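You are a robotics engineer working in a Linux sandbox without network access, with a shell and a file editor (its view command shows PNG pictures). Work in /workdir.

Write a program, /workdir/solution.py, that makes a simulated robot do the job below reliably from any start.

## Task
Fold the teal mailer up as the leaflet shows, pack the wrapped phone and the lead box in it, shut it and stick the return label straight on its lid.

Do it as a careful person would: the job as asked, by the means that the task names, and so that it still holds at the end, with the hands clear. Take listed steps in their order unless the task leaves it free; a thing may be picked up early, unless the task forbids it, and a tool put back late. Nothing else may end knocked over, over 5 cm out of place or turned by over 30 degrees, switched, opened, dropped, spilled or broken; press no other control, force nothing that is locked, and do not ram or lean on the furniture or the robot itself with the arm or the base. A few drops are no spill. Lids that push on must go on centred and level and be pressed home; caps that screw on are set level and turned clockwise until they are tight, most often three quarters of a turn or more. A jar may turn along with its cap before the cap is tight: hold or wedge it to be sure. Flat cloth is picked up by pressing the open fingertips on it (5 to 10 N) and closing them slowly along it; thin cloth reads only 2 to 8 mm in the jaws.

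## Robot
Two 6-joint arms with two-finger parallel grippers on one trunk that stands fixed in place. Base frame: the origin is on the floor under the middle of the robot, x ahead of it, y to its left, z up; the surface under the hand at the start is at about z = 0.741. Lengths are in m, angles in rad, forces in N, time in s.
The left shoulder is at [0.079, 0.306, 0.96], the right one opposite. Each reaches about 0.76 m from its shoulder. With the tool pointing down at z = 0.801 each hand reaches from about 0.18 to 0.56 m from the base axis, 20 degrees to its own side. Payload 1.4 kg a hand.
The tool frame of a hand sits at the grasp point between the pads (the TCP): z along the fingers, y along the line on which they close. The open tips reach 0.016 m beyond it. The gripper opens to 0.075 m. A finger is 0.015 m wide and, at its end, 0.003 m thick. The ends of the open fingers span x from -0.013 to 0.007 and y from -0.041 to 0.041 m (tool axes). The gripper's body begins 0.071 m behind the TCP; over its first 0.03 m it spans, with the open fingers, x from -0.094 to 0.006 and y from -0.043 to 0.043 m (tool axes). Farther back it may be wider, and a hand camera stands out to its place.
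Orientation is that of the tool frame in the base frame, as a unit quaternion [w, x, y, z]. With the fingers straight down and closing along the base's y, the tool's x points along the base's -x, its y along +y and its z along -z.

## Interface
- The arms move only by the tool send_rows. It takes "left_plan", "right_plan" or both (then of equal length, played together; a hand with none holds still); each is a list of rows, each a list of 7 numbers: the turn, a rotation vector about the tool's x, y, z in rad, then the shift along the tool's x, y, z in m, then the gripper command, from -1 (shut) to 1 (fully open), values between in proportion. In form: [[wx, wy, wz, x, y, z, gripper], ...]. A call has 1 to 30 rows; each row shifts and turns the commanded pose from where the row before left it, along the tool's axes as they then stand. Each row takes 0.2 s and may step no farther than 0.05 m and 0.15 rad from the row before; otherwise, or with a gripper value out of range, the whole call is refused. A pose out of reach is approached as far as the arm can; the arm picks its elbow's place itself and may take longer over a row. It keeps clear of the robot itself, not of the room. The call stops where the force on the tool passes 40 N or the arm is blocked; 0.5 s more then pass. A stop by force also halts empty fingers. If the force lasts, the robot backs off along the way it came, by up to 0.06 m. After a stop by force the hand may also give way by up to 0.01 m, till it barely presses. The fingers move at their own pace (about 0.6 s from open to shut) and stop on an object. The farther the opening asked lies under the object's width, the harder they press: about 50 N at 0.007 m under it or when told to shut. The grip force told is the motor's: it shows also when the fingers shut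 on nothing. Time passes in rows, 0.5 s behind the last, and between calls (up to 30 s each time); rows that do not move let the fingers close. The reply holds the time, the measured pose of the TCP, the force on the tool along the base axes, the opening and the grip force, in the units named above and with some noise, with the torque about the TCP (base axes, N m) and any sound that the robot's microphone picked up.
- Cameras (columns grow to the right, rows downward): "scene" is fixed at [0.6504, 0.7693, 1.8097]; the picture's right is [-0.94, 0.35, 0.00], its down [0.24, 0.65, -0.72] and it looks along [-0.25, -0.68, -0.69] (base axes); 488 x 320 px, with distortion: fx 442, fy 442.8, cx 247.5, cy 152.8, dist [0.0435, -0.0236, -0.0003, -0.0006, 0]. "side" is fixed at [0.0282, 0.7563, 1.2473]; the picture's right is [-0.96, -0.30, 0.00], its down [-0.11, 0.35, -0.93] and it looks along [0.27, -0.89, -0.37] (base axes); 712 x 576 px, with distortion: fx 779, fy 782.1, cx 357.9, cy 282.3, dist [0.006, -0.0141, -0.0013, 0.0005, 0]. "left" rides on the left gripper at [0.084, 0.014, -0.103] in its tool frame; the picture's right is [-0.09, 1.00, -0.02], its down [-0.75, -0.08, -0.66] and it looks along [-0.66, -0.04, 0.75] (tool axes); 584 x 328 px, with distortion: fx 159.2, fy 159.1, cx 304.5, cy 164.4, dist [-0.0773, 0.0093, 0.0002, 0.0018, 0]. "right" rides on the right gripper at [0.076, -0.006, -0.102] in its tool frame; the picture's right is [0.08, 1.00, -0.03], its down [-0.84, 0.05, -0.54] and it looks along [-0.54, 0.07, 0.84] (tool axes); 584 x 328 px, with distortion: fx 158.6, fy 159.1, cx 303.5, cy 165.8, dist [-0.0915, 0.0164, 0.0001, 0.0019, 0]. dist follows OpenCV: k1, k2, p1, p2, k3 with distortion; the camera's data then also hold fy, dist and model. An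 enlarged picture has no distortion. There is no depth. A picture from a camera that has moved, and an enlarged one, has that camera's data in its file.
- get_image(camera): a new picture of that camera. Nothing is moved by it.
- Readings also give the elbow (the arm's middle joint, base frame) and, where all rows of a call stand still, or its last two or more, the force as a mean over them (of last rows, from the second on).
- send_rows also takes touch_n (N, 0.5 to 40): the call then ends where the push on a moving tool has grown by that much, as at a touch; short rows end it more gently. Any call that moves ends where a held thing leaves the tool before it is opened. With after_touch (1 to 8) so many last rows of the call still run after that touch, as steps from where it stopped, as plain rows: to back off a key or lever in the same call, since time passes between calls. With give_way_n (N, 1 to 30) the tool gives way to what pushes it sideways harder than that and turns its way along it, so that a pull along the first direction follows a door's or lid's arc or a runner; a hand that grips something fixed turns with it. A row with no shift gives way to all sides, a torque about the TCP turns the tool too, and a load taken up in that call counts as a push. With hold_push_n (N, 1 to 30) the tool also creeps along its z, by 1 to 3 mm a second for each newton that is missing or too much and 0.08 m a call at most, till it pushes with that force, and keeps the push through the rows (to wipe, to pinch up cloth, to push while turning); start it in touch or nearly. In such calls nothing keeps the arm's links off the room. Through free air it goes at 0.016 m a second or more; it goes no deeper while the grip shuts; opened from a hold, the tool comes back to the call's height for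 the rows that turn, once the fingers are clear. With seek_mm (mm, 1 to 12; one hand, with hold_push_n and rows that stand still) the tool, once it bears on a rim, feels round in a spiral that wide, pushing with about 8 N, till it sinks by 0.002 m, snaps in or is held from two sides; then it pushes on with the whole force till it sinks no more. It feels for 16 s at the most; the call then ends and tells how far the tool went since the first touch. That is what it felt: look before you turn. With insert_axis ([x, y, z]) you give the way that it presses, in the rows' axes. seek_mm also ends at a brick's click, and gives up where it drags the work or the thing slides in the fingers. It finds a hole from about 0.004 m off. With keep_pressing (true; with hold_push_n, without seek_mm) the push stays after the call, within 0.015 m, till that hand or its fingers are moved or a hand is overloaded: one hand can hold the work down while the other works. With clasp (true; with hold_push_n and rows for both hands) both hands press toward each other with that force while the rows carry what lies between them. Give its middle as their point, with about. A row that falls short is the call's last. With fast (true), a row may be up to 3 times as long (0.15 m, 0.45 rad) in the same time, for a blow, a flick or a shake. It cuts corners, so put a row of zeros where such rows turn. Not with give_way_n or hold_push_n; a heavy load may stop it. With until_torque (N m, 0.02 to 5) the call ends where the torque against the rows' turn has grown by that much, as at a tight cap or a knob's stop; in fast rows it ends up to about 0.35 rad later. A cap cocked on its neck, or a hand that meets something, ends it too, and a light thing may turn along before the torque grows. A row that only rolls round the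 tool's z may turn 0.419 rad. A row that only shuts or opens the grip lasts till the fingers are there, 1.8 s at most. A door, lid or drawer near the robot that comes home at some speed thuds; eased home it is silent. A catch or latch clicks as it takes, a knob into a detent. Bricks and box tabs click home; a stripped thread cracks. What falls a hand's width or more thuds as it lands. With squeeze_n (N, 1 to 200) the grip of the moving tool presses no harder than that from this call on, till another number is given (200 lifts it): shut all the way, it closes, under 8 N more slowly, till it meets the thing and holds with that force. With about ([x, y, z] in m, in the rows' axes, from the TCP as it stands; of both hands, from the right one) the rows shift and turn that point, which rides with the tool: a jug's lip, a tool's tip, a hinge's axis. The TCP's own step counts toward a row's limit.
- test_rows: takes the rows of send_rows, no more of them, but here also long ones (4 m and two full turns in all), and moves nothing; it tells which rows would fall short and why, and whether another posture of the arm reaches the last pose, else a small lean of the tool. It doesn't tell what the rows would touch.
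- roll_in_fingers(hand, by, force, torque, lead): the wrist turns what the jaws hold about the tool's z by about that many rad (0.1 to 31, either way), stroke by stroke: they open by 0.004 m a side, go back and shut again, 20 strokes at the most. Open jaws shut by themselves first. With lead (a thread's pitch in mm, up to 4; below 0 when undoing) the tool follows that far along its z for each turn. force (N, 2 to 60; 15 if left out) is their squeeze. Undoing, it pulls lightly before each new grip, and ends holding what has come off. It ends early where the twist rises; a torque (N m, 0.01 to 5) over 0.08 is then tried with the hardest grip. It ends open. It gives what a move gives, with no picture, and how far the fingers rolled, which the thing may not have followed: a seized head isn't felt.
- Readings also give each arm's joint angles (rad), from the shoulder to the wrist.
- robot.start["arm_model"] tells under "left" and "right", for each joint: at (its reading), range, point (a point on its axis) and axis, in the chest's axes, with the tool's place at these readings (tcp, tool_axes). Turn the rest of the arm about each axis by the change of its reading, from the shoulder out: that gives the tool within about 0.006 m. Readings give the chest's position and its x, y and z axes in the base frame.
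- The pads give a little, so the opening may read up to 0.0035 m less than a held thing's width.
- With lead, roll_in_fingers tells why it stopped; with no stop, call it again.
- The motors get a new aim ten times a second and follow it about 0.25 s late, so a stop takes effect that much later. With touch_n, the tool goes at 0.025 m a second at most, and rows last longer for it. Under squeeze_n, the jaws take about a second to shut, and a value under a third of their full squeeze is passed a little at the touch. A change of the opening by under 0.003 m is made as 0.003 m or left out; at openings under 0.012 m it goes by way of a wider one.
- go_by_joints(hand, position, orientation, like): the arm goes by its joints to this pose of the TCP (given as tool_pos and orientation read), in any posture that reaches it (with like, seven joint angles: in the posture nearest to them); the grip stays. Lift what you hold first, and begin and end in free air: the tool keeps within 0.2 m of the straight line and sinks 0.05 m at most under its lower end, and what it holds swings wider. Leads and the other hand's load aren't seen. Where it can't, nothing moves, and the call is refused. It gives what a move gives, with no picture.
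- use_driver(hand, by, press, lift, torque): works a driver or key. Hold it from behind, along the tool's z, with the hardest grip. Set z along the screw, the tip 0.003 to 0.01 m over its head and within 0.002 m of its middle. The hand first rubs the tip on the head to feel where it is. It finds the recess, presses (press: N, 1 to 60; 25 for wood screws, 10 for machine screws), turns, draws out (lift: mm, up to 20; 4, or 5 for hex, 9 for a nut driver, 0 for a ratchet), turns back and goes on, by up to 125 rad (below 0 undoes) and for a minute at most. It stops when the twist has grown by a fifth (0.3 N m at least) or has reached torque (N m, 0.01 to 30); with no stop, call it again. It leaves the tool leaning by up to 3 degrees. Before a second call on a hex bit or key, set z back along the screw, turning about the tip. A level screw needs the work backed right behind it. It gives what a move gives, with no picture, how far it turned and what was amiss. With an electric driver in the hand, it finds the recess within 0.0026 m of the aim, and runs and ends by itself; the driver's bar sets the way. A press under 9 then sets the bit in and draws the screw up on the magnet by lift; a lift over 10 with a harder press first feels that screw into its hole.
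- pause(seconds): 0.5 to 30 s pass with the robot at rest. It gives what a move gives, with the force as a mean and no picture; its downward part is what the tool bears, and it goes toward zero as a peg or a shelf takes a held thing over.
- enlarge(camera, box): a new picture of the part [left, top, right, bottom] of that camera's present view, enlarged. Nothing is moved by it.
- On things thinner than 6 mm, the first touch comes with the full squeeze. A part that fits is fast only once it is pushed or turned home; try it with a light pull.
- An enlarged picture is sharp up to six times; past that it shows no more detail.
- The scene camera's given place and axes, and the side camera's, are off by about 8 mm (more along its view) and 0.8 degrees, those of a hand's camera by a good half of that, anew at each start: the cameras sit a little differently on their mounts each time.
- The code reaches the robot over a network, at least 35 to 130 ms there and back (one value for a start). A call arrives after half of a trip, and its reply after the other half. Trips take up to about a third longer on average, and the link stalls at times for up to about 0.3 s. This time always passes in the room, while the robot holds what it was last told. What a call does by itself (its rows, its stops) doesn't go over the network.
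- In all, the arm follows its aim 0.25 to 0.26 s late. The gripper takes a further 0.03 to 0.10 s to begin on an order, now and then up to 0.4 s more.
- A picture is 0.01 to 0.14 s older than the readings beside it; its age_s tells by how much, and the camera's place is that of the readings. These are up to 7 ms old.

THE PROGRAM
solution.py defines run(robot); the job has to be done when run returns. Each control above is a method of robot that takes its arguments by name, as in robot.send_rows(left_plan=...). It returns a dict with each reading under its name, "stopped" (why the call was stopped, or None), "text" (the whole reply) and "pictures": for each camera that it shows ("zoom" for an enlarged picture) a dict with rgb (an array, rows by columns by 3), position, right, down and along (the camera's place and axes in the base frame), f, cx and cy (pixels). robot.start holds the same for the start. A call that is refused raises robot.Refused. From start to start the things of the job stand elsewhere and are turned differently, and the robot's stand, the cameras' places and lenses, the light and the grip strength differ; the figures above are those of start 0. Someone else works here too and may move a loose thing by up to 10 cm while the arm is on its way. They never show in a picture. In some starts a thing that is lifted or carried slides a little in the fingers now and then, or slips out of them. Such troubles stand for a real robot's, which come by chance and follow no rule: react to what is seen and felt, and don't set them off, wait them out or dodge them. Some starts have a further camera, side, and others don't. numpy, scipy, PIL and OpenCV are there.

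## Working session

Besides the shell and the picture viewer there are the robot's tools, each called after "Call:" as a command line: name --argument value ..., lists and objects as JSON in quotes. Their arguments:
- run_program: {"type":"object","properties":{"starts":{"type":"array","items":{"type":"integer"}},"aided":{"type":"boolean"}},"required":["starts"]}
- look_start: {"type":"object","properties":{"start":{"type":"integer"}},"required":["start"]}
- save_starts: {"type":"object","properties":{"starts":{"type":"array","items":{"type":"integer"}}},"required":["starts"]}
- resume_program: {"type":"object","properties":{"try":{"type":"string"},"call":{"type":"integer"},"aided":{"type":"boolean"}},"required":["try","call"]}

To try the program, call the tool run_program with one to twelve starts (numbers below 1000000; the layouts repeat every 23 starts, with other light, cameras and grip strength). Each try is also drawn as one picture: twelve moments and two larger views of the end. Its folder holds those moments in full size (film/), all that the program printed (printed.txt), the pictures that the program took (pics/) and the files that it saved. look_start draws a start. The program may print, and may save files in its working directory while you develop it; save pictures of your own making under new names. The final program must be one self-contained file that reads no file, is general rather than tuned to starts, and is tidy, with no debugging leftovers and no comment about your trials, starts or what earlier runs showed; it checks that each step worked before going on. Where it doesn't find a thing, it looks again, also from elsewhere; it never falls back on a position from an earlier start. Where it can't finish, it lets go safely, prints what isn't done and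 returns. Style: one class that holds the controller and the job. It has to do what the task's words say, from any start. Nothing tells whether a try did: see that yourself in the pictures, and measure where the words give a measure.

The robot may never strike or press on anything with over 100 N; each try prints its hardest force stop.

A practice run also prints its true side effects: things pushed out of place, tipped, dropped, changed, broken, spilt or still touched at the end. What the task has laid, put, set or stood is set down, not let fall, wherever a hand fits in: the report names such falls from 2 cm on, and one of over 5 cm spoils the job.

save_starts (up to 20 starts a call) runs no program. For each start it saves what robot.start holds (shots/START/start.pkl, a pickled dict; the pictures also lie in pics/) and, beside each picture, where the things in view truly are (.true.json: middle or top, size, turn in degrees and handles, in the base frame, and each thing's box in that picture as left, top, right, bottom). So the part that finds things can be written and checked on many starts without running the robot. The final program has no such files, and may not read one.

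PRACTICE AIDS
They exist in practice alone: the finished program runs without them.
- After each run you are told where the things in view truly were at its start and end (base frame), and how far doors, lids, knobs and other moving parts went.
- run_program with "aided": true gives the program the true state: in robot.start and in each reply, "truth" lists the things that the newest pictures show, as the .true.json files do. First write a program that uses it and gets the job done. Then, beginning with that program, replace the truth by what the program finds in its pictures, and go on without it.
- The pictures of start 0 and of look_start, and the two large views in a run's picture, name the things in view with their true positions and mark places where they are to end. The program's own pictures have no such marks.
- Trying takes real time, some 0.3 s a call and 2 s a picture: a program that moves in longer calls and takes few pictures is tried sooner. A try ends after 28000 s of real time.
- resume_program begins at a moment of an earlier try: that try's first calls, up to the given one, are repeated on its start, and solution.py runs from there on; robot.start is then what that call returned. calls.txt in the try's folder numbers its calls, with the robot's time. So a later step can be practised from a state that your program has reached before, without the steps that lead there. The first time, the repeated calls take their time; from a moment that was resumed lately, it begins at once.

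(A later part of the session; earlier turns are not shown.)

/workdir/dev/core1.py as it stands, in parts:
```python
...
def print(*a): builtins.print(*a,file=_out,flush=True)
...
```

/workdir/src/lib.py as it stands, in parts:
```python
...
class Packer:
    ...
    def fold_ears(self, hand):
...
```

```bash
cd /workdir/src; cat build.py; cat c_see.py d_things.py
```

```text
#!/usr/bin/env python3
# build.py stage1,stage2 [resume: runprefix(es) checkpointname] ; env KEEP=1 saves all views
import sys,glob,os,pickle,zlib,base64
os.chdir('/workdir/src')
src=''.join(open(f).read() for f in sorted(glob.glob('[a-z]_*.py')))
res=''
if len(sys.argv)>2:
    cks=[]
    for p in sys.argv[2].split(','):
        for f in sorted(glob.glob(f'/workdir/runs/{p}*/ck_{sys.argv[3]}.pkl')):
            cks.append(pickle.load(open(f,'rb')));print(f.split('/')[3],'call',cks[-1]['n'])
    res=base64.b64encode(zlib.compress(pickle.dumps(cks))).decode()
open('/workdir/solution.py','w').write(src+open('dev.py').read()+f"STAGES={sys.argv[1].split(',')!r}\nKEEP={os.environ.get('KEEP','')!r}\nRESUME={res!r}\n")
open('/workdir/src/lib.py','w').write(src)
compile(open('/workdir/solution.py').read(),'solution.py','exec')
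    # ------------------------------------------------------------ sight

    @staticmethod
    def camera_pose(picture):
        return pose(1e3 * np.array(picture["position"]), squared([picture[k] for k in ("right", "down", "along")]))

    def eye(self, hand):
        arm = self.arms[hand]
        return self.tip(hand) @ arm.mount @ twist(arm.errors[4])

    def view(self, hand, points=None):
        """An undistorted picture from a hand's camera, enlarged to hold the given points."""
        f, centre, size = self.arms[hand].lens
        middle, half = size / 2, size / 2
        if points is not None:
            seen = apply(inv(self.eye(hand)), points)
            pixels = np.clip(f * seen[:, :2] / np.maximum(seen[:, 2:], 10) + centre, 0, size)
            half = size * np.clip(((np.ptp(pixels, axis=0) / 2 + 12) / size).max(), 0.1, 0.5)
            middle = np.clip((pixels.min(0) + pixels.max(0)) / 2, half, size - half)
        box = np.round(np.r_[middle - half, middle + half]).astype(int).tolist()
        picture = self.robot.enlarge(camera=hand, box=box)["pictures"]["zoom"]
        rgb = cv2.GaussianBlur(picture["rgb"].astype(np.float32), (0, 0), 0.7)
        return View(self.eye(hand), picture["f"], np.array([picture["cx"], picture["cy"]]), rgb,
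                    rgb @ np.float32([-1.25, 0.5, 0.5]))

    @staticmethod
    def project(view, points):
        seen = apply(inv(view.pose), points)
        return view.f * seen[..., :2] / np.maximum(seen[..., 2:], 1) + view.centre

    @staticmethod
    def sample(image, pixels, outside=np.nan):
        """An image's values at an array of pixels."""
        grid = np.float32(pixels).reshape(-1, pixels.shape[-2], 2)
        values = cv2.remap(image, grid, None, cv2.INTER_LINEAR, borderValue=(outside,) * 3)
        return values.reshape(pixels.shape[:-1] + image.shape[2:])

    @staticmethod
    def teal_mask(view):
        return view.teal > 5 + 0.2 * view.rgb[..., 1:].mean(2)

    def outline(self, names=NAMES, box=None, folds=None):
        """Points along the edges of some of the mailer's panels."""
        chosen = np.isin(EDGES.panel, [NAMES.index(name) for name in names])
        frames = ((self.box if box is None else box) @ panel_frames(self.folds if folds is None else folds))
        frames = frames[EDGES.panel[chosen]]
        return np.einsum("nij,nj->ni", frames[:, :3, :3], EDGES.place[chosen]) + frames[:, :3, 3]

    def visible_edges(self, view, box, folds):
        """The edge points that a view should show: places, pixels, outward normals there, panels."""
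        frames = box @ panel_frames(folds)
        back = inv(frames)
        eyes = (back @ view.pose[:, 3])[:, :3]
        face = np.sign(eyes[EDGES.panel, 2])
        bent = np.array([folds[name] for name in NAMES])[EDGES.hinge] > 35
        broad = abs(eyes[EDGES.panel, 2]) > 0.15 * norm(eyes[EDGES.panel] - EDGES.place, axis=1)
        keep = broad & ((EDGES.hinge == 0) | bent & (face < 0))
        panel = EDGES.panel[keep]
        axes = frames[panel, :3, :3]
        place, tangent, outward = (np.einsum("nij,nj->ni", axes, vectors[keep])
                                   for vectors in (EDGES.place, EDGES.tangent, EDGES.outward))
        place += frames[panel, :3, 3] + CARD * face[keep, None] * axes[:, :, 2]
        local = place @ back[:, :3, :3].transpose(0, 2, 1) + back[:, None, :3, 3]
        share = eyes[:, None, 2] / (eyes[:, None, 2] - local[..., 2] + 1e-9)
        pierced = panel_at(eyes[:, None] + share[..., None] * (local - eyes[:, None]))
        hidden = ((share > 0) & (share < 0.997) & (pierced == np.arange(len(NAMES))[:, None])).any(0)
        pixel = self.project(view, place)
        normal = (self.project(view, place + tangent) - pixel)[:, ::-1] * (1, -1)
        normal *= np.sign(((self.project(view, place + outward) - pixel) * normal).sum(1))[:, None]
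        normal /= norm(normal, axis=1)[:, None] + 1e-9
        keep = ~hidden & (pixel > 3).all(1) & (pixel < np.array(view.teal.shape[::-1]) - 4).all(1)
        return place[keep], pixel[keep], normal[keep], panel[keep]

    def edge_strength(self, view, pixel, normal, reach):
        """How much the picture looks like a teal panel's edge at offsets along the normals."""
        offsets = np.arange(-reach - 2, reach + 2.01, 0.5)
        line = pixel[:, None] + offsets[:, None] * normal[:, None]
        aside = normal[:, None, ::-1] * (1.5, -1.5)
        teal = sum(self.sample(view.teal, line + k * aside) for k in (-1, 0, 1)) / 3
        inside = teal[:, :-8]
        drop = (teal[:, 2:-6] + teal[:, 3:-5] - teal[:, 5:-3] - teal[:, 6:-2]) / 2
        strength = np.nan_to_num(np.maximum(drop, -0.5 * drop))
        return offsets[4:-4], strength, np.nan_to_num(inside)

    def fit(self, views, box, folds, hinges=(), slack=(15, 15, 1, 0.002, 0.002, 0.1), reaches=(16, 10, 6, 4, 3)):
        """Pull the mailer's pose and some of its folds onto the edges in the views."""
        spread = np.r_[slack, [10] * len(hinges)]
        total, folds = np.zeros(len(spread)), dict(folds)
        result = SimpleNamespace(box=box, folds=folds, count=0, share=0, information=None)
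        for reach in reaches:
            matches = [self.match_edges(view, box, folds, hinges, reach) for view in views]
            slope, miss, found = (np.concatenate(part) for part in zip(*matches))
            if found.sum() < 15:
                return result
            step = np.zeros(len(spread))
            for width in (1, 0.5, 0.25, 0.2):
                weight = found / (1 + ((miss - slope @ step) / (width * reach)) ** 2) ** 2
                information = slope.T @ (slope * weight[:, None])
                step = np.linalg.solve(information + np.diag(spread ** -2.0),
                                       slope.T @ (weight * miss) - total / spread ** 2)
            total += step
            box = box @ twist(step)
            for name, change in zip(hinges, step[6:]):
                folds[name] += change
        close = found & (abs(miss - slope @ step) < 1.5)
        return SimpleNamespace(box=box, folds=folds, count=close.sum(), share=close.mean(), information=information)

    def match_edges(self, view, box, folds, hinges, reach):
        """For each visible edge point: its pixel's rates of change, the offset of its edge, whether one was found."""
        place, pixel, normal, panel = self.visible_edges(view, box, folds)
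        if not len(place):
            return np.zeros((0, 6 + len(hinges))), np.zeros(0), np.zeros(0, bool)
        offsets, strength, inside = self.edge_strength(view, pixel, normal, reach)
        peak = (strength[:, 1:-1] >= strength[:, :-2]) & (strength[:, 1:-1] > strength[:, 2:])
        contrast = (strength / (abs(inside) + 15) * (inside > 6))[:, 1:-1] * peak
        best = (np.minimum(contrast, 0.3) * (1 - 0.5 * abs(offsets[1:-1]) / reach)).argmax(1)
        rows = np.arange(len(best))
        before, top, after = (strength[rows, best + k] for k in range(3))
        miss = offsets[best + 1] + np.clip(0.25 * (before - after) / np.minimum(before - 2 * top + after, -1e-6), -1, 1)
        motions = [np.broadcast_to(axis, place.shape) for axis in box[:3, :3].T]
        motions += [np.cross(axis, place - box[:3, 3]) for axis in box[:3, :3].T]
        frames = box @ panel_frames(folds)
        for name in hinges:
            index, (_, hinge, outward, _) = NAMES.index(name), PANELS[name]
            axis = np.radians(frames[index, :3, :3] @ (outward[1], -outward[0], 0))
            motions.append(np.cross(axis, place - apply(frames[index], (*hinge, 0))) * CARRIES[index, panel, None])
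        moved = self.project(view, place + 1e-4 * np.array(motions))
        return 1e4 * ((moved - pixel) * normal).sum(2).T, miss, contrast[rows, best] > 0.07

    def search(self, views, box, reach, turn):
        """The place near a pose where the mailer, folded as it is, best covers the teal in the views."""
        grid = np.array(list(product(np.arange(-205, 210, 15), np.arange(-110, 280, 15), [0])), float)
        grid = grid[panel_at(grid) < 255]
        frames = panel_frames(self.folds)[panel_at(grid)]
        skin = np.einsum("nij,nj->ni", frames[:, :3, :3], grid) + frames[:, :3, 3]
        masks = [np.float32(np.where(self.teal_mask(view), 1, 0.5 * (view.rgb.max(2) < 60))) for view in views]
        for _ in range(3):
            shifts = np.array(list(product(*[np.linspace(-reach, reach, 13)] * 2, [0])))
            options = []
            for angle in np.linspace(-turn, turn, 11):
                turned = box @ pose(axes=rz(angle))
                points = apply(turned, skin) + shifts[:, None]
                cover = sum(self.sample(mask, self.project(view, points), 0.5).mean(1)
                            for view, mask in zip(views, masks))
                options.append((cover.max(), pose(shifts[cover.argmax()]) @ turned))
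            box = max(options, key=lambda option: option[0])[1]
            reach, turn = reach / 4, turn / 3.5
        return box

    def scan(self, views, name, low, high):
        """The fold of one hinge, within a range, that the views support best."""
        angles, scores = np.arange(low, high + 1, 2.0), []
        for angle in angles:
            score = 0
            for view in views:
                _, pixel, normal, panel = self.visible_edges(view, self.box, {**self.folds, name: angle})
                mine = CARRIES[NAMES.index(name), panel]
                if mine.any():
                    _, strength, inside = self.edge_strength(view, pixel[mine], normal[mine], 3)
                    score += (np.minimum((strength / (abs(inside) + 15) * (inside > 6)).max(1), 0.2) - 0.07).sum()
            scores.append(score)
        return angles[np.convolve(scores, [1, 2, 1], "same").argmax()]

    def look(self, *names, hands=HANDS):
        """Find the mailer and its folds anew; the named hinges are searched over their whole range."""
        points = np.vstack([self.outline(folds={**self.folds, **dict.fromkeys(names, angle)}) for angle in (0, 90)])
        return self.interpret([self.view(hand, points) for hand in hands], names)

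    def interpret(self, views, names):
        loose = [name for name in NAMES if self.folds[name] or name in names]
        found = self.fit(views, self.box, self.folds, loose)
        self.box, self.folds = self.level(found.box), found.folds
        for name in names:
            self.folds[name] = self.scan(views, name, -9, 135)
        found = self.fit(views, self.box, self.folds, loose, reaches=(8, 5, 3))
        self.box, self.folds = self.level(found.box), found.folds
        return found

    def level(self, box):
        return pose((*box[:2, 3], self.box[2, 3]), rz(heading(box)))

    # ------------------------------------------------------------ calibration

    def sight_blank(self, hand, guess):
        """The flat blank's pose as one hand's camera sees it, with what is needed to calibrate by it."""
        view = self.view(hand, apply(guess, 1.25 * EDGES.place))
        slack = (50, 50, 50, 0.1, 0.1, 0.2)
        found = self.fit([view], guess, self.folds, slack=slack, reaches=(30, 20, 12, 8, 5, 3, 3))
        if found.share < 0.6:
            again = self.fit([view], self.search([view], guess, 130, 40), self.folds, slack=slack,
                             reaches=(30, 20, 12, 8, 5, 3, 3))
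            found = max(found, again, key=lambda result: result.count)
        if found.count < 100 or found.share < 0.45:
            return None
        joints = self.read_joints(hand)
        noise = 0.3 * inv(found.information) + np.diag([0.3] * 3 + [0.001] * 3) ** 2
        return SimpleNamespace(box=found.box, seen=inv(view.pose) @ found.box, joints=joints,
                               terms=self.error_terms(hand, joints, self.arms[hand].sense),
                               weight=np.linalg.cholesky(inv(noise)).T)

    def fit_errors(self, hand, sights):
        """The arm's errors and the blank's pose that explain the sights best, and each sight's misfit."""
        arm = self.arms[hand]

        def unpack(x):
            return x[:30].reshape(5, 6) * ERROR_SIZE, self.box @ twist(x[30:] * (50, 50, 50, 0.003, 0.003, 0.2))

        def misfits(x):
            errors, box = unpack(x)
            mount = arm.mount @ twist(errors[4])
            eyes = [self.chain(hand, s.joints + (errors[:4] * s.terms).sum(0))[0] @ mount for s in sights]
            return np.array([s.weight @ untwist(inv(eye @ s.seen) @ box) for eye, s in zip(eyes, sights)])

        x = np.zeros(36)
        for loss in ("linear", "soft_l1"):
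            x = least_squares(lambda x: np.r_[misfits(x).ravel(), x], x, loss=loss, f_scale=3, max_nfev=6).x
        return (*unpack(x), np.sqrt((misfits(x) ** 2).mean(1)))

    def calibrate(self):
        """Find the blank, and each arm's errors from views of it in many postures."""
        self.move_both({hand: [self.rest_pose(hand)] for hand in HANDS}, 200)
        self.box = self.search([self.view(hand) for hand in HANDS], self.box, 240, 70)
        postures = [(130, 60, 150, 20, 0, 0), (190, 20, 75, 10, 0, 30), (60, 40, 110, -5, 5, 0),
                    (0, 70, 130, 10, 30, -15), (70, 110, 150, 35, 25, 10), (60, 50, 100, 55, 10, 0),
                    (150, 70, 80, 50, -15, 20), (60, 70, 140, 35, -20, 70), (120, 60, 90, 10, 0, 95),
                    (40, 40, 150, 10, 30, 80), (110, 20, 90, 25, 45, 60), (170, 60, 170, 25, 10, 40)]
        blanks = {}
        for hand in HANDS:
            sign, sights = SIDE[hand], []
            anchor = np.array([np.clip(self.box[0, 3], 320, 420), np.clip(self.box[1, 3], -80, 30), self.box[2, 3]])
            for k, (u, v, w, out, back, roll) in enumerate(postures):
                axes = rz(-90) @ ry(sign * out) @ rx(back) @ rz(sign * roll) @ DOWN
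                goal = pose(anchor + (v, -sign * u, w), axes)
                self.move(hand, Aim(goal, 0), goal, speed=200)
                sight = self.sight_blank(hand, sights[-1].box if sights else self.box)
                sights += [sight] if sight else []
            self.park(hand)
            self.arms[hand].errors, blanks[hand], misfit = self.fit_errors(hand, sights)
            self.note("cal", hand, len(sights), misfit.round(1), untwist(blanks[hand]).round(3))
        middle = blend(blanks["left"], blanks["right"], 0.5)
        self.box = pose(middle[:3, 3], rz(heading(middle)))
        for hand, arm in self.arms.items():
            arm.base = self.box @ inv(blanks[hand])
            arm.goal = self.tip(hand, arm.joints)


    # ------------------------------------------------------------ loose things

    def spot(self, view, thing, around, half):
        """Poses of whatever looks like a thing's top, in a square around a point at that height."""
        steps = np.arange(-half, half + 1.0)
        grid = np.dstack([*np.meshgrid(steps, steps), np.zeros((len(steps),) * 2)]) + around
        rgb = cv2.GaussianBlur(self.sample(view.rgb, self.project(view, grid), 0), (0, 0), 0.7)
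        mask = cv2.morphologyEx(thing.mark(rgb), cv2.MORPH_OPEN, np.ones((3, 3), np.uint8))
        found = []
        for contour in cv2.findContours(mask, cv2.RETR_LIST, cv2.CHAIN_APPROX_SIMPLE)[0]:
            middle, size, angle = cv2.minAreaRect(contour)
            misfit = (abs(np.sort(size)[::-1] - thing.mark_size) / np.sqrt(thing.mark_size)).max()
            if misfit < 1.7 and -cv2.contourArea(contour, True) > 0.55 * np.prod(size):
                place = around + np.r_[np.subtract(middle, half), 0]
                found.append((misfit, pose(place, rz(angle + 90 * (size[1] > size[0])))))
        return [top for _, top in sorted(found, key=lambda pair: pair[0])]

    def survey(self, hand, things):
        """Look from one place after another till each thing has shown twice at the same spot."""
        sightings = {thing: [] for thing in things}
        for looker, (x, y, height, out, back, roll) in product((hand, OTHER[hand]), LOOKOUTS):
            sign, table = SIDE[looker], self.box[2, 3] - CARD
            axes = rz(-90) @ ry(sign * out) @ rx(back) @ rz(sign * roll) @ DOWN
            self.fly(looker, Aim(pose((x, -sign * y, table + height), axes), OPEN), height)
            view = self.view(looker)
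            for thing, before in list(sightings.items()):
                found = self.spot(view, thing, np.array([500, -sign * 230, table + thing.size[2]]), 340)
                again = [top for top in found if any(norm((top - old)[:2, 3]) < 14 for old in before)]
                before += found
                if again:
                    self.places[thing] = again[0]
                    del sightings[thing]
            if not sightings:
                return
        raise Unfinished("the " + " and the ".join(thing.name for thing in sightings) + " could not be found")

    def check_place(self, hand, thing):
        """Look closely at where a thing was; its shift since then, or None if it is gone."""
        old = self.places[thing]
        view = self.view(hand, apply(old, lattice((-100, -80, 0), (100, 80, 0), 100)))
        found = self.spot(view, thing, old[:3, 3], 150)
        if not found:
            return None
        turn = wrap(heading(found[0]) - heading(old), 180)
        self.places[thing] = pose(found[0][:3, 3], rz(heading(old) + turn))
        return norm((found[0] - old)[:2, 3]) + abs(turn)

    def plan_grasp(self, thing, goal):
        """The best way to carry a thing: its cost, the hand's pose against the thing, and the thing's last pose."""
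        top, options = self.places[thing], []
        other = LEAD_BOX if thing is PHONE else PHONE
        for flip, pitch, tilt in product((0, 180), (0, -15, 15, -30, 30), (0, -10, 10)):
            grasp = pose((0, 0, 5 + abs(tilt) / 3 - thing.size[2]), rz(flip) @ rx(180 + tilt) @ ry(pitch))
            cost = self.shortfall("left", top @ grasp) + abs(pitch) / 30 + abs(tilt) / 5
            if cost < 12:
                for end in (goal, goal @ pose(axes=rz(180))):
                    options.append((cost + self.shortfall("left", end @ grasp), grasp, end))
        shifted = [(cost + abs(shift) / 20, pose((shift, 0, 0)) @ grasp, end)
                   for cost, grasp, end in options for shift in (0, -15, 15, -28, 28)]
        cramped = [max(0, 8 - clearance(self.bulk(Aim(top @ grasp, thing.size[1] + 17)), self.places[other], other.size))
                   for _, grasp, _ in shifted]
        return min([(cost + tight / 2, *rest) for (cost, *rest), tight in zip(shifted, cramped)],
                   key=lambda option: option[0], default=(np.inf, None, None))

    def pull_nearer(self, thing):
        """Draw a thing that lies too far away toward the shoulder, with the fingertips on its top."""
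        top = self.places[thing]
        away = (top[:3, 3] - self.arms["left"].points[0]) * (1, 1, 0)
        bearing = np.degrees(np.arctan2(away[1], away[0]))
        spots = [pose(top[:3, 3], rz(bearing - 90) @ rx(lean) @ rz(-90) @ DOWN) for lean in range(20, 60, 5)]
        spot = min(spots, key=lambda frame: round(self.shortfall("left", raised(frame, 30))))
        shift = pose(-away / norm(away) * np.clip(norm(away) - 470, 50, 130))
        self.fly("left", Aim(raised(spot, 25), 0), 70)
        self.move("left", spot, Aim(spot, 0, (0, 0, -7)), Aim(shift @ spot, 0, (0, 0, -7)), shift @ spot,
                  raised(shift @ spot, 60), speed=50)
        self.survey("left", [thing])

    def holds(self, hand, thing):
        return abs(self.opening(hand) - thing.size[1]) < 11

    def carry(self, thing, goal, height):
        """Take a thing to a pose with the left hand, its underside passing at a height; False if that failed."""
        hand, wide = "left", thing.size[1] + 17
        for _ in range(3):
            _, grasp, end = self.plan_grasp(thing, goal)
            if grasp is None:
                self.pull_nearer(thing)
                return False
            self.fly(hand, Aim(self.places[thing] @ grasp @ pose((0, 0, -70)), OPEN), height + 50)
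            shift = self.check_place(hand, thing)
            if shift is None:
                self.survey(hand, [thing])
            elif shift < 20:
                break
        top = self.places[thing]
        self.move(hand, Aim(raised(top @ grasp, 30), wide))
        self.settle(hand, 2)
        self.move(hand, top @ grasp, speed=50)
        self.limit_squeeze(hand, thing.squeeze)
        self.grip(hand, thing.size[1] - 18)
        self.wait(0.5)
        self.note('grasp', thing.name, untwist(grasp), self.opening(hand))
        level = self.box[2, 3] + height + thing.size[2]
        path = [raised(frame @ grasp, level - frame[2, 3]) for frame in (top, end)]
        held = self.holds(hand, thing) and self.move(hand, *path, speed=120) and self.holds(hand, thing)
        if held:
            self.settle(hand, 2)
            held = self.move(hand, end @ grasp, speed=60) and self.holds(hand, thing)
        self.grip(hand, self.opening(hand) + 10 if held else wide)
        self.move(hand, self.arms[hand].goal @ pose((0, 0, -75)))
        self.grip(hand, OPEN)
        self.places[thing] = end
        if not held or self.check_place(hand, thing) is None:
            self.survey(hand, [thing])
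            return False
        return True

    def clear_away(self):
        """Set the phone and the lead box down to the left of where the mailer will be folded."""
        self.survey("left", [PHONE, LEAD_BOX])
        front, left = np.clip(self.box[0, 3] - 70, 310, 420), self.work[1, 3] + 280
        spots = lattice((front, left + 75, self.box[2, 3] - CARD), (front + 100, left + 175, self.box[2, 3] - CARD), 20)
        for _ in range(7):
            plans = []
            for thing, other in ((PHONE, LEAD_BOX), (LEAD_BOX, PHONE)):
                top = self.places[thing]
                if footprint(top, thing.size)[:, 1].min() < left - 10 or top[0, 3] > 560:
                    goals = [pose(spot + (0, 0, thing.size[2]), rz(90)) for spot in spots]
                    taken = np.vstack([footprint(self.places[other], other.size), self.outline()])
                    goal = min(goals, key=lambda goal: 20 * max(0, 35 - clearance(taken, goal, thing.size))
                               + goal[1, 3] + abs(goal[0, 3] - front - 100 * (thing is PHONE)) / 2)
                    plans.append((self.plan_grasp(thing, goal)[0] + top[0, 3] / 200, thing, goal))
            if not plans:
                return
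            self.carry(*min(plans, key=lambda plan: plan[0])[1:], 35)
            self.things()
        raise Unfinished("the phone and the lead box could not be moved off the blank")
```

```bash
cd /workdir/src; cat off.py; cat ../dev/L ../dev/T; ls ../runs | tail -8; cat ../runs/048_start14/out.txt | cut -c1-260
```

```text
import pickle,glob,sys,numpy as np,cv2
sys.path.insert(0,'/workdir/src')
from lib import *
np.set_printoptions(suppress=True, linewidth=220, precision=1)
def job(run,name):
    f=sorted(glob.glob(f'/workdir/runs/{run}*/ck_{name}.pkl'))[0]
    j=Packer.__new__(Packer);j.__dict__.update(pickle.load(open(f,'rb'))['d']);j.note=print;return j
def mkview(t):
    rgb=cv2.imdecode(t[3],1).astype(np.float32);return View(t[0],t[1],t[2],rgb,rgb@np.float32([-1.25,.5,.5]))
G=np.array(list(product(np.arange(-208,210,6.),np.arange(-112,280,6.),[0])));G=np.vstack([G[panel_at(G)<255],EDGES.place-0.6*EDGES.outward]);GP=panel_at(G);G,GP=G[GP<255],GP[GP<255]
def skin(j,folds=None):
    f=(j.box@panel_frames(folds or j.folds))[GP];return np.einsum('nij,nj->ni',f[:,:3,:3],G)+f[:,:3,3]
def sbox(p,lo,hi):
    b=abs(p-np.add(lo,hi)/2)-np.subtract(hi,lo)/2;return norm(np.maximum(b,0),axis=1)+np.minimum(b.max(1),0)
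def sdf(T,gap,pts):
    p=apply(inv(T),pts);d=-p[:,2];Z=[0,14,28,47,61,70,86]
    e=np.interp(d,Z,[-6,-18,-30,-47,-70,-98,-98]);t=np.minimum(np.interp(d,Z,[2.3,4.5,6.7,14,20,24,24]),max(43-gap/2,12));y=abs(p[:,1])-gap/2
    b=np.c_[np.maximum(p[:,0]-6,(e-p[:,0])*.72),np.maximum(-y if gap>1 else -9,(y-t)*.97),np.maximum(-d,d-86)]
    cyl=np.c_[norm(p[:,:2]-(-44,0),axis=1)-32,abs(d-160)-55]
    S=lambda b:norm(np.maximum(b,0),axis=1)+np.minimum(b.max(1),0)
    return dict(fin=S(b),body=np.minimum(sbox(p,(-98,-43,-108),(6,43,-86)),S(cyl)),cam=np.minimum(sbox(p,(70,-25,-150),(103,25,-112)),sbox(p,(-20,-6,-140),(75,6,-125))))
def short(n): return ''.join(w[0] for w in n.split()) if 'wing' not in n else n[0]+'W'
def cmd(j,h,a,s=1):
    q=j.solve(h,a.pose);return j.chain(h,q+s*np.array(a.push)@j.jacobian(h,q)[:3]/STIFFNESS)
def apart(j,h,a,b,modes=((0,0),(1,1))):
    R=[]
    for s,t in modes:
        A,B=cmd(j,h,a,s),cmd(j,OTHER[h],b,t)
        seg=lambda P:np.vstack([np.linspace(a,b,12) for a,b in zip(P[2:],P[3:])])
        R.append((min(d.min() for d in sdf(B[0],b.gap,j.bulk(Aim(A[0],a.gap))).values()),norm(seg(A[1])[:,None]-seg(B[1]),axis=2).min()))
    return np.min(R,axis=0)
def rate(j,hand,aim,folds=None,lim=8):
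    """short text of what is tight at an aim"""
    out=[];gap=aim.gap or 0
    s=j.shortfall(hand,aim.pose,aim.push)
    if s>.6: out.append('REACH%.0f'%s)
    B=j.bulk(Aim(aim.pose,gap));h=B[2*len(FINGER):,2].min()-j.box[2,3]
    if h<lim: out.append('table%.0f'%h)
    for k,d in sdf(aim.pose,gap,skin(j,folds)).items():
        for i,n in enumerate(NAMES):
            m=d[GP==i].min()
            if m<(lim if k!='fin' else lim/2): out.append('%s/%s%.0f'%(k[0],short(n),m))
    o=j.arms[OTHER[hand]];m,k=apart(j,hand,Aim(aim.pose,gap,aim.push),Aim(o.goal,o.gap,o.push))
    if m<25: out.append('OTHER%.0f'%m)
    if k<100: out.append('ARMS%.0f'%k)
    return ' '.join(out)
class Dry(Packer):
    def read_joints(s,h): return s.arms[h].joints
    def send(s,p): return True
    def wait(s,t): pass
    def limit_squeeze(s,*a): pass
    def shot(s,*a,**k): pass
    def where(s,*a,**k): pass
    snap=report=things=where
    def ang(s,n): return 0
    def opening(s,h): return s.arms[h].gap
    def look(s,*names,**k):
        for n in names: s.folds[n]=88
    def settle(s,*a): pass
    def against(s,hand,name,angle,*a,**k):
        r=Packer.against(s,hand,name,angle,*a,**k);i0=NAMES.index(name);p=apply(inv(s.box@panel_frames({**s.folds,name:angle})[i0]),s.bulk(r)[:2*len(FINGER)]);p=p[panel_at(p)==i0];s.touch[r.pose.tobytes()]=abs(p[p[:,2].argmax(),:2]).round();s.memo[r.pose.tobytes()]={name:angle};return r
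    def track(s,hand,aim,count):
        m=s.memo.get(aim.pose.tobytes(),{})
        r=rate(s,hand,Aim(aim.pose,s.arms[hand].gap if aim.gap is None else aim.gap),{**s.folds,**m},s.lim)
        if r and r!=s.last: print(' ',hand[0],(apply(inv(s.box),aim.pose[:3,3])*(SIDE[hand],1,1)).round().astype(int),*[round(x) for x in m.values()],r,s.touch.get(aim.pose.tobytes(),''))
        s.last=r
        try: return Packer.track(s,hand,aim,count)
        except Unfinished: s.arms[hand].goal=aim.pose;s.arms[hand].joints=s.solve(hand,aim.pose);print('  UNREACHABLE');return []
def dry(run,name,X=400,Y=0,yaw=-90,**folds):
    j=job(run,name);j.__class__=Dry;j.memo={};j.touch={};j.lim=8;j.note=lambda *a:0;j.last='';j.box=pose((X,Y,j.box[2,3]),rz(yaw))
    for n in NAMES: j.folds[n]=folds.get(short(n),0)
    for h,a in j.arms.items(): a.goal=j.rest_pose(h);a.joints=j.solve(h,a.goal);a.push=np.zeros(3);a.astray=False
    return j
#!/usr/bin/env python3
# L [nlines] [cols] [width] [run prefix]: out.txt of the last run(s) and a montage of its s*.png
import sys,glob,os,cv2,numpy as np
a=sys.argv[1:]+[None]*4;n=int(a[0] or 60);cols=int(a[1] or 4);w=int(a[2] or 330)
pre=a[3] or os.path.basename(sorted(glob.glob('/workdir/runs/*'))[-1]).split('_')[0]+'_'
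fs=[]
for d in sorted(glob.glob(f'/workdir/runs/{pre}*')):
    print('#',os.path.basename(d))
    if os.path.exists(d+'/out.txt') and n: print(''.join(l[:250].rstrip()+'\n' for l in open(d+'/out.txt').readlines()[-n:]),end='')
    fs+=sorted(glob.glob(d+'/s[0-9]*.png'))
if fs:
    h=int(w*.72);M=np.zeros(((len(fs)+cols-1)//cols*h,min(cols,len(fs))*w,3),np.uint8)
    for k,f in enumerate(fs):
        i=cv2.imread(f);s=min(w/i.shape[1],h/i.shape[0]);i=cv2.resize(i,(int(i.shape[1]*s),int(i.shape[0]*s)),interpolation=cv2.INTER_AREA)
        for c,t in (((0,0,0),3),((0,255,255),1)): cv2.putText(i,f.split('start')[1].split('/')[0]+':'+f[-8:-4].lstrip('0'),(3,14),0,.45,c,t)
        M[k//cols*h:k//cols*h+i.shape[0],k%cols*w:k%cols*w+i.shape[1]]=i
    cv2.imwrite('/workdir/view/a.png',M[:1500])
#!/bin/bash
# run python from stdin with off.py loaded
cd /workdir/src; (echo "from off import *"; cat) > /workdir/src/tmp0.py; python3 tmp0.py
041_start14
042_start14
043_start14
044_start14
045_start14
046_start14
047_start14
048_start14
[176 t287 c0] wing r (113.7,37.3,119.7) miss (-0,-6,-6) rot 1 F (-0,3,-1) gap 1.8 l=3.0 tf=-1.2 lbe=-1.1 lW=14.9 rbe=-1.1 rW=-1.3 row=0.5
[181 t295 c1] under l (67.3,-94.3,19.3) miss (5,-2,-3) rot 1 F (-1,-1,1) gap 60.1 fw=0.8 l=2.2 tf=-1.2 rbe=-1.4 row=0.7 rwt=1.3
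[183 t297 c1] pinch l (66.3,-84.3,22.2) miss (4,-4,-4) rot 2 F (0,-0,2) gap 36.4 fw=1.0 l=1.7 tf=-1.2 rbe=-1.4 rW=-2.2 row=0.6 rwt=1.3 riw=1.3
[192 t318 c1] look 240 0.53 [432.  16.] -92.0 err [-1.  1.] -0.0 tilt 0 fw=138(48) bw=79(80) lW=16
[197 t327 c1] over 178 l (58.1,-50.5,4.1) miss (-10,-36,-3) rot 9 F (3,-10,15) gap 0.0 fw=94.8 bw=79.3 l=0.4 lfe=7.8 lbe=-1.1 rfe=1.1 rbe=-1.3
[203 t339 c2] look 423 0.65 [439.  16.] -96.1 err [-0. -0.] -0.1 tilt 0 fw=56 bw=79 lW=12(15)
[205 t340 c2] == checkpoint raise_front_wall call 205
[209 t345 c2] look 400 0.68 [440.  19.] -96.4 err [-0.  1.] -0.4 tilt 0 fw=55 bw=79 lW=14(15)
[215 t368 c2] over 152 l (60.9,37.1,16.0) miss (3,0,0) rot 1 F (1,-3,1) gap 0.0 bw=82.1 lbe=151.4 lW=15.0 rfe=1.1 rbe=-1.3 rwt=0.8 riw=0.9
[222 t384 c2] over 152 l (59.9,-44.7,25.6) miss (3,2,-0) rot 1 F (3,-2,1) gap 0.0 fw=53.7 bw=69.6 lfe=147.2 lbe=86.8 rfe=1.1 rbe=-1.3 rwt=0.8 riw=0.9
[230 t397 c3] look 462 0.65 [440.  18.] -96.3 err [0. 1.] -0.3 tilt 0 fw=49 bw=70 lfe=83(84) lbe=86(87) lW=15(15)
[231 t398 c3] == checkpoint el call 231
[235 t403 c3] look 360 0.65 [441.  19.] -96.2 err [1. 1.] -0.2 tilt 0 fw=48 bw=69 lfe=84(84) lbe=84(87) lW=16(15)
  !! call 236 t408 ['right_plan'] STOP stopped in row 18 (right hand): the force on the tool passed its limit at 40 N (the readings are from after the stop); the commanded pose is now the measured one
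[236 t408 c3] FAILED RuntimeError('force stop') [('er', 1173), ('fold_ears', 1117), ('fold_ear', 1105), ('move', 383), ('move_both', 1225), ('move_both', 393), ('send', 453), ('g', 1199)]
```

```bash
cd /workdir/runs/048_start14; ls; sed -n 172,190p calls.txt | cut -c1-200; /workdir/dev/T <<'E'
j=dry('043_start14','d1',440,19,-96,bw=80,fw=55,lW=15)
j.fold_ears('left')
print('right');j.folds['back wall']=69;j.folds['front wall']=49
j.fold_ears('right')
E
```

```text
calls.txt
ck_el.pkl
ck_raise_front_wall.pkl
film
film.png
lag.txt
look0192.pkl
look0203.pkl
look0209.pkl
look0230.pkl
look0235.pkl
out.txt
pics
printed.txt
s0181.png
s0183.png
s0193.png
s0204.png
s0217.png
s0224.png
solution.py
172 277.3 s pause
173 281.1 s send_rows
174 281.9 s send_rows
175 282.7 s send_rows
176 286.9 s send_rows
177 288.5 s send_rows
178 291.5 s send_rows
179 293.4 s send_rows
180 295.0 s send_rows
181 295.1 s enlarge
182 296.8 s send_rows
183 296.9 s enlarge
184 300.3 s send_rows
185 306.9 s send_rows
186 308.3 s send_rows
187 310.2 s send_rows
188 313.2 s send_rows
189 316.3 s send_rows
190 318.4 s send_rows
  r [125  -5   2] f/row-0 
  l [120  94  23] -15 f/lbe2 [140.  97.]
  l [130  69  25] 10 f/lbe1 [140.  95.]
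  l [114  29  27] 60 f/lbe2 [131.  77.]
  l [97 21 26] 85 f/lbe3 [133.  75.]
  l [77 22 23] 110 f/lbe1 [134.  72.]
  l [114  29  27] 60 f/lbe2 [131.  77.]
  l [133  56  22] 35 f/lbe2 [129. 102.]
  l [126  42  24] 52 f/lbe0 [132.  98.]
  l [107  29  23] 85 f/lbe1 [137.  97.]
  l [96 25 21] 102 f/lbe0 [131.  99.]
  l [70 27 18] 135 f/lbe1 [140.  90.]
  l [87 24 20] 118 f/lbe0 [135.  95.]
  l [108  29  23] 84 f/lbe1 [137.  97.]
  l [127  43  24] 50 f/lbe0 [132.  98.]
  l [120 -96   2] -15 f/lfe1 [118. 109.]
  l [129 -80  12] 9 f/lfe-0 [126. 101.]
  l [131 -65  21] 33 f/lfe0 [132.  99.]
  l [123 -49  30] 57 f/lfe1 [138.  97.]
  l [ 57 -47  26] 152 f/lfe2 [132.  74.]
  l [ 67 -40  31] 135 f/lfe1 [138.  86.]
  l [116 -43  33] 67 f/lfe2 [140.  96.]
  l [126 -53  28] 50 f/lfe1 [136.  97.]
  r [125  -5   2] f/row-0 
right
  l [125  -5   2] f/low-1 
  r [120 100  15] -15 f/rbe-1 [134.  97.]
  r [130  76  21] 10 f/rbe1 [140.  92.]
  r [114  35  32] 60 f/rbe2 [131.  76.]
  r [97 27 32] 85 f/rbe1 [133.  74.]
  r [77 27 29] 110 f/rbe2 [134.  71.]
  r [135  63  21] 35 f/rbe0 [132.  98.]
  r [130  50  25] 52 f/rbe1 [137.  97.]
  r [106  33  27] 85 f/rbe0 [137.  97.]
  r [85 30 25] 119 f/rbe1 [139.  93.]
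  r [58 40 19] 152 f/rbe2 [130.  70.]
  r [68 33 23] 135 f/rbe1 [139.  85.]
  r [96 30 27] 101 f/rbe0 [135.  97.]
  r [122  41  27] 67 f/rbe2 [139.  95.]
  r [131  51  25] 50 f/rbe1 [137.  97.]
  r [ 118 -100   -6] -15 table5 f/rfe1 [116. 109.]
  r [130 -85   6] 9 f/rfe0 [127. 102.]
  r [132 -68  19] 33 f/rfe-0 [133.  97.]
  r [124 -53  30] 57 f/rfe1 [140.  95.]
  r [116 -47  34] 67 f/rfe0 [138.  97.]
  r [127 -57  27] 50 f/rfe1 [138.  95.]
  l [125  -5   2] f/low-1 
```

```bash
cd /workdir/runs/048_start14; ls film; python3 -c "
import cv2,glob
fs=sorted(glob.glob('film/*'));i=cv2.imread('film.png');print(i.shape);h=i.shape[0]
cv2.imwrite('/workdir/view/a.png',i[int(h*.55):])"
```

```text
00_276s.png
01_292s.png
02_292s.png
03_307s.png
04_324s.png
05_344s.png
06_344s.png
07_364s.png
08_384s.png
09_408s.png
10_408s.png
11_408s.png
(1000, 1280, 3)
```

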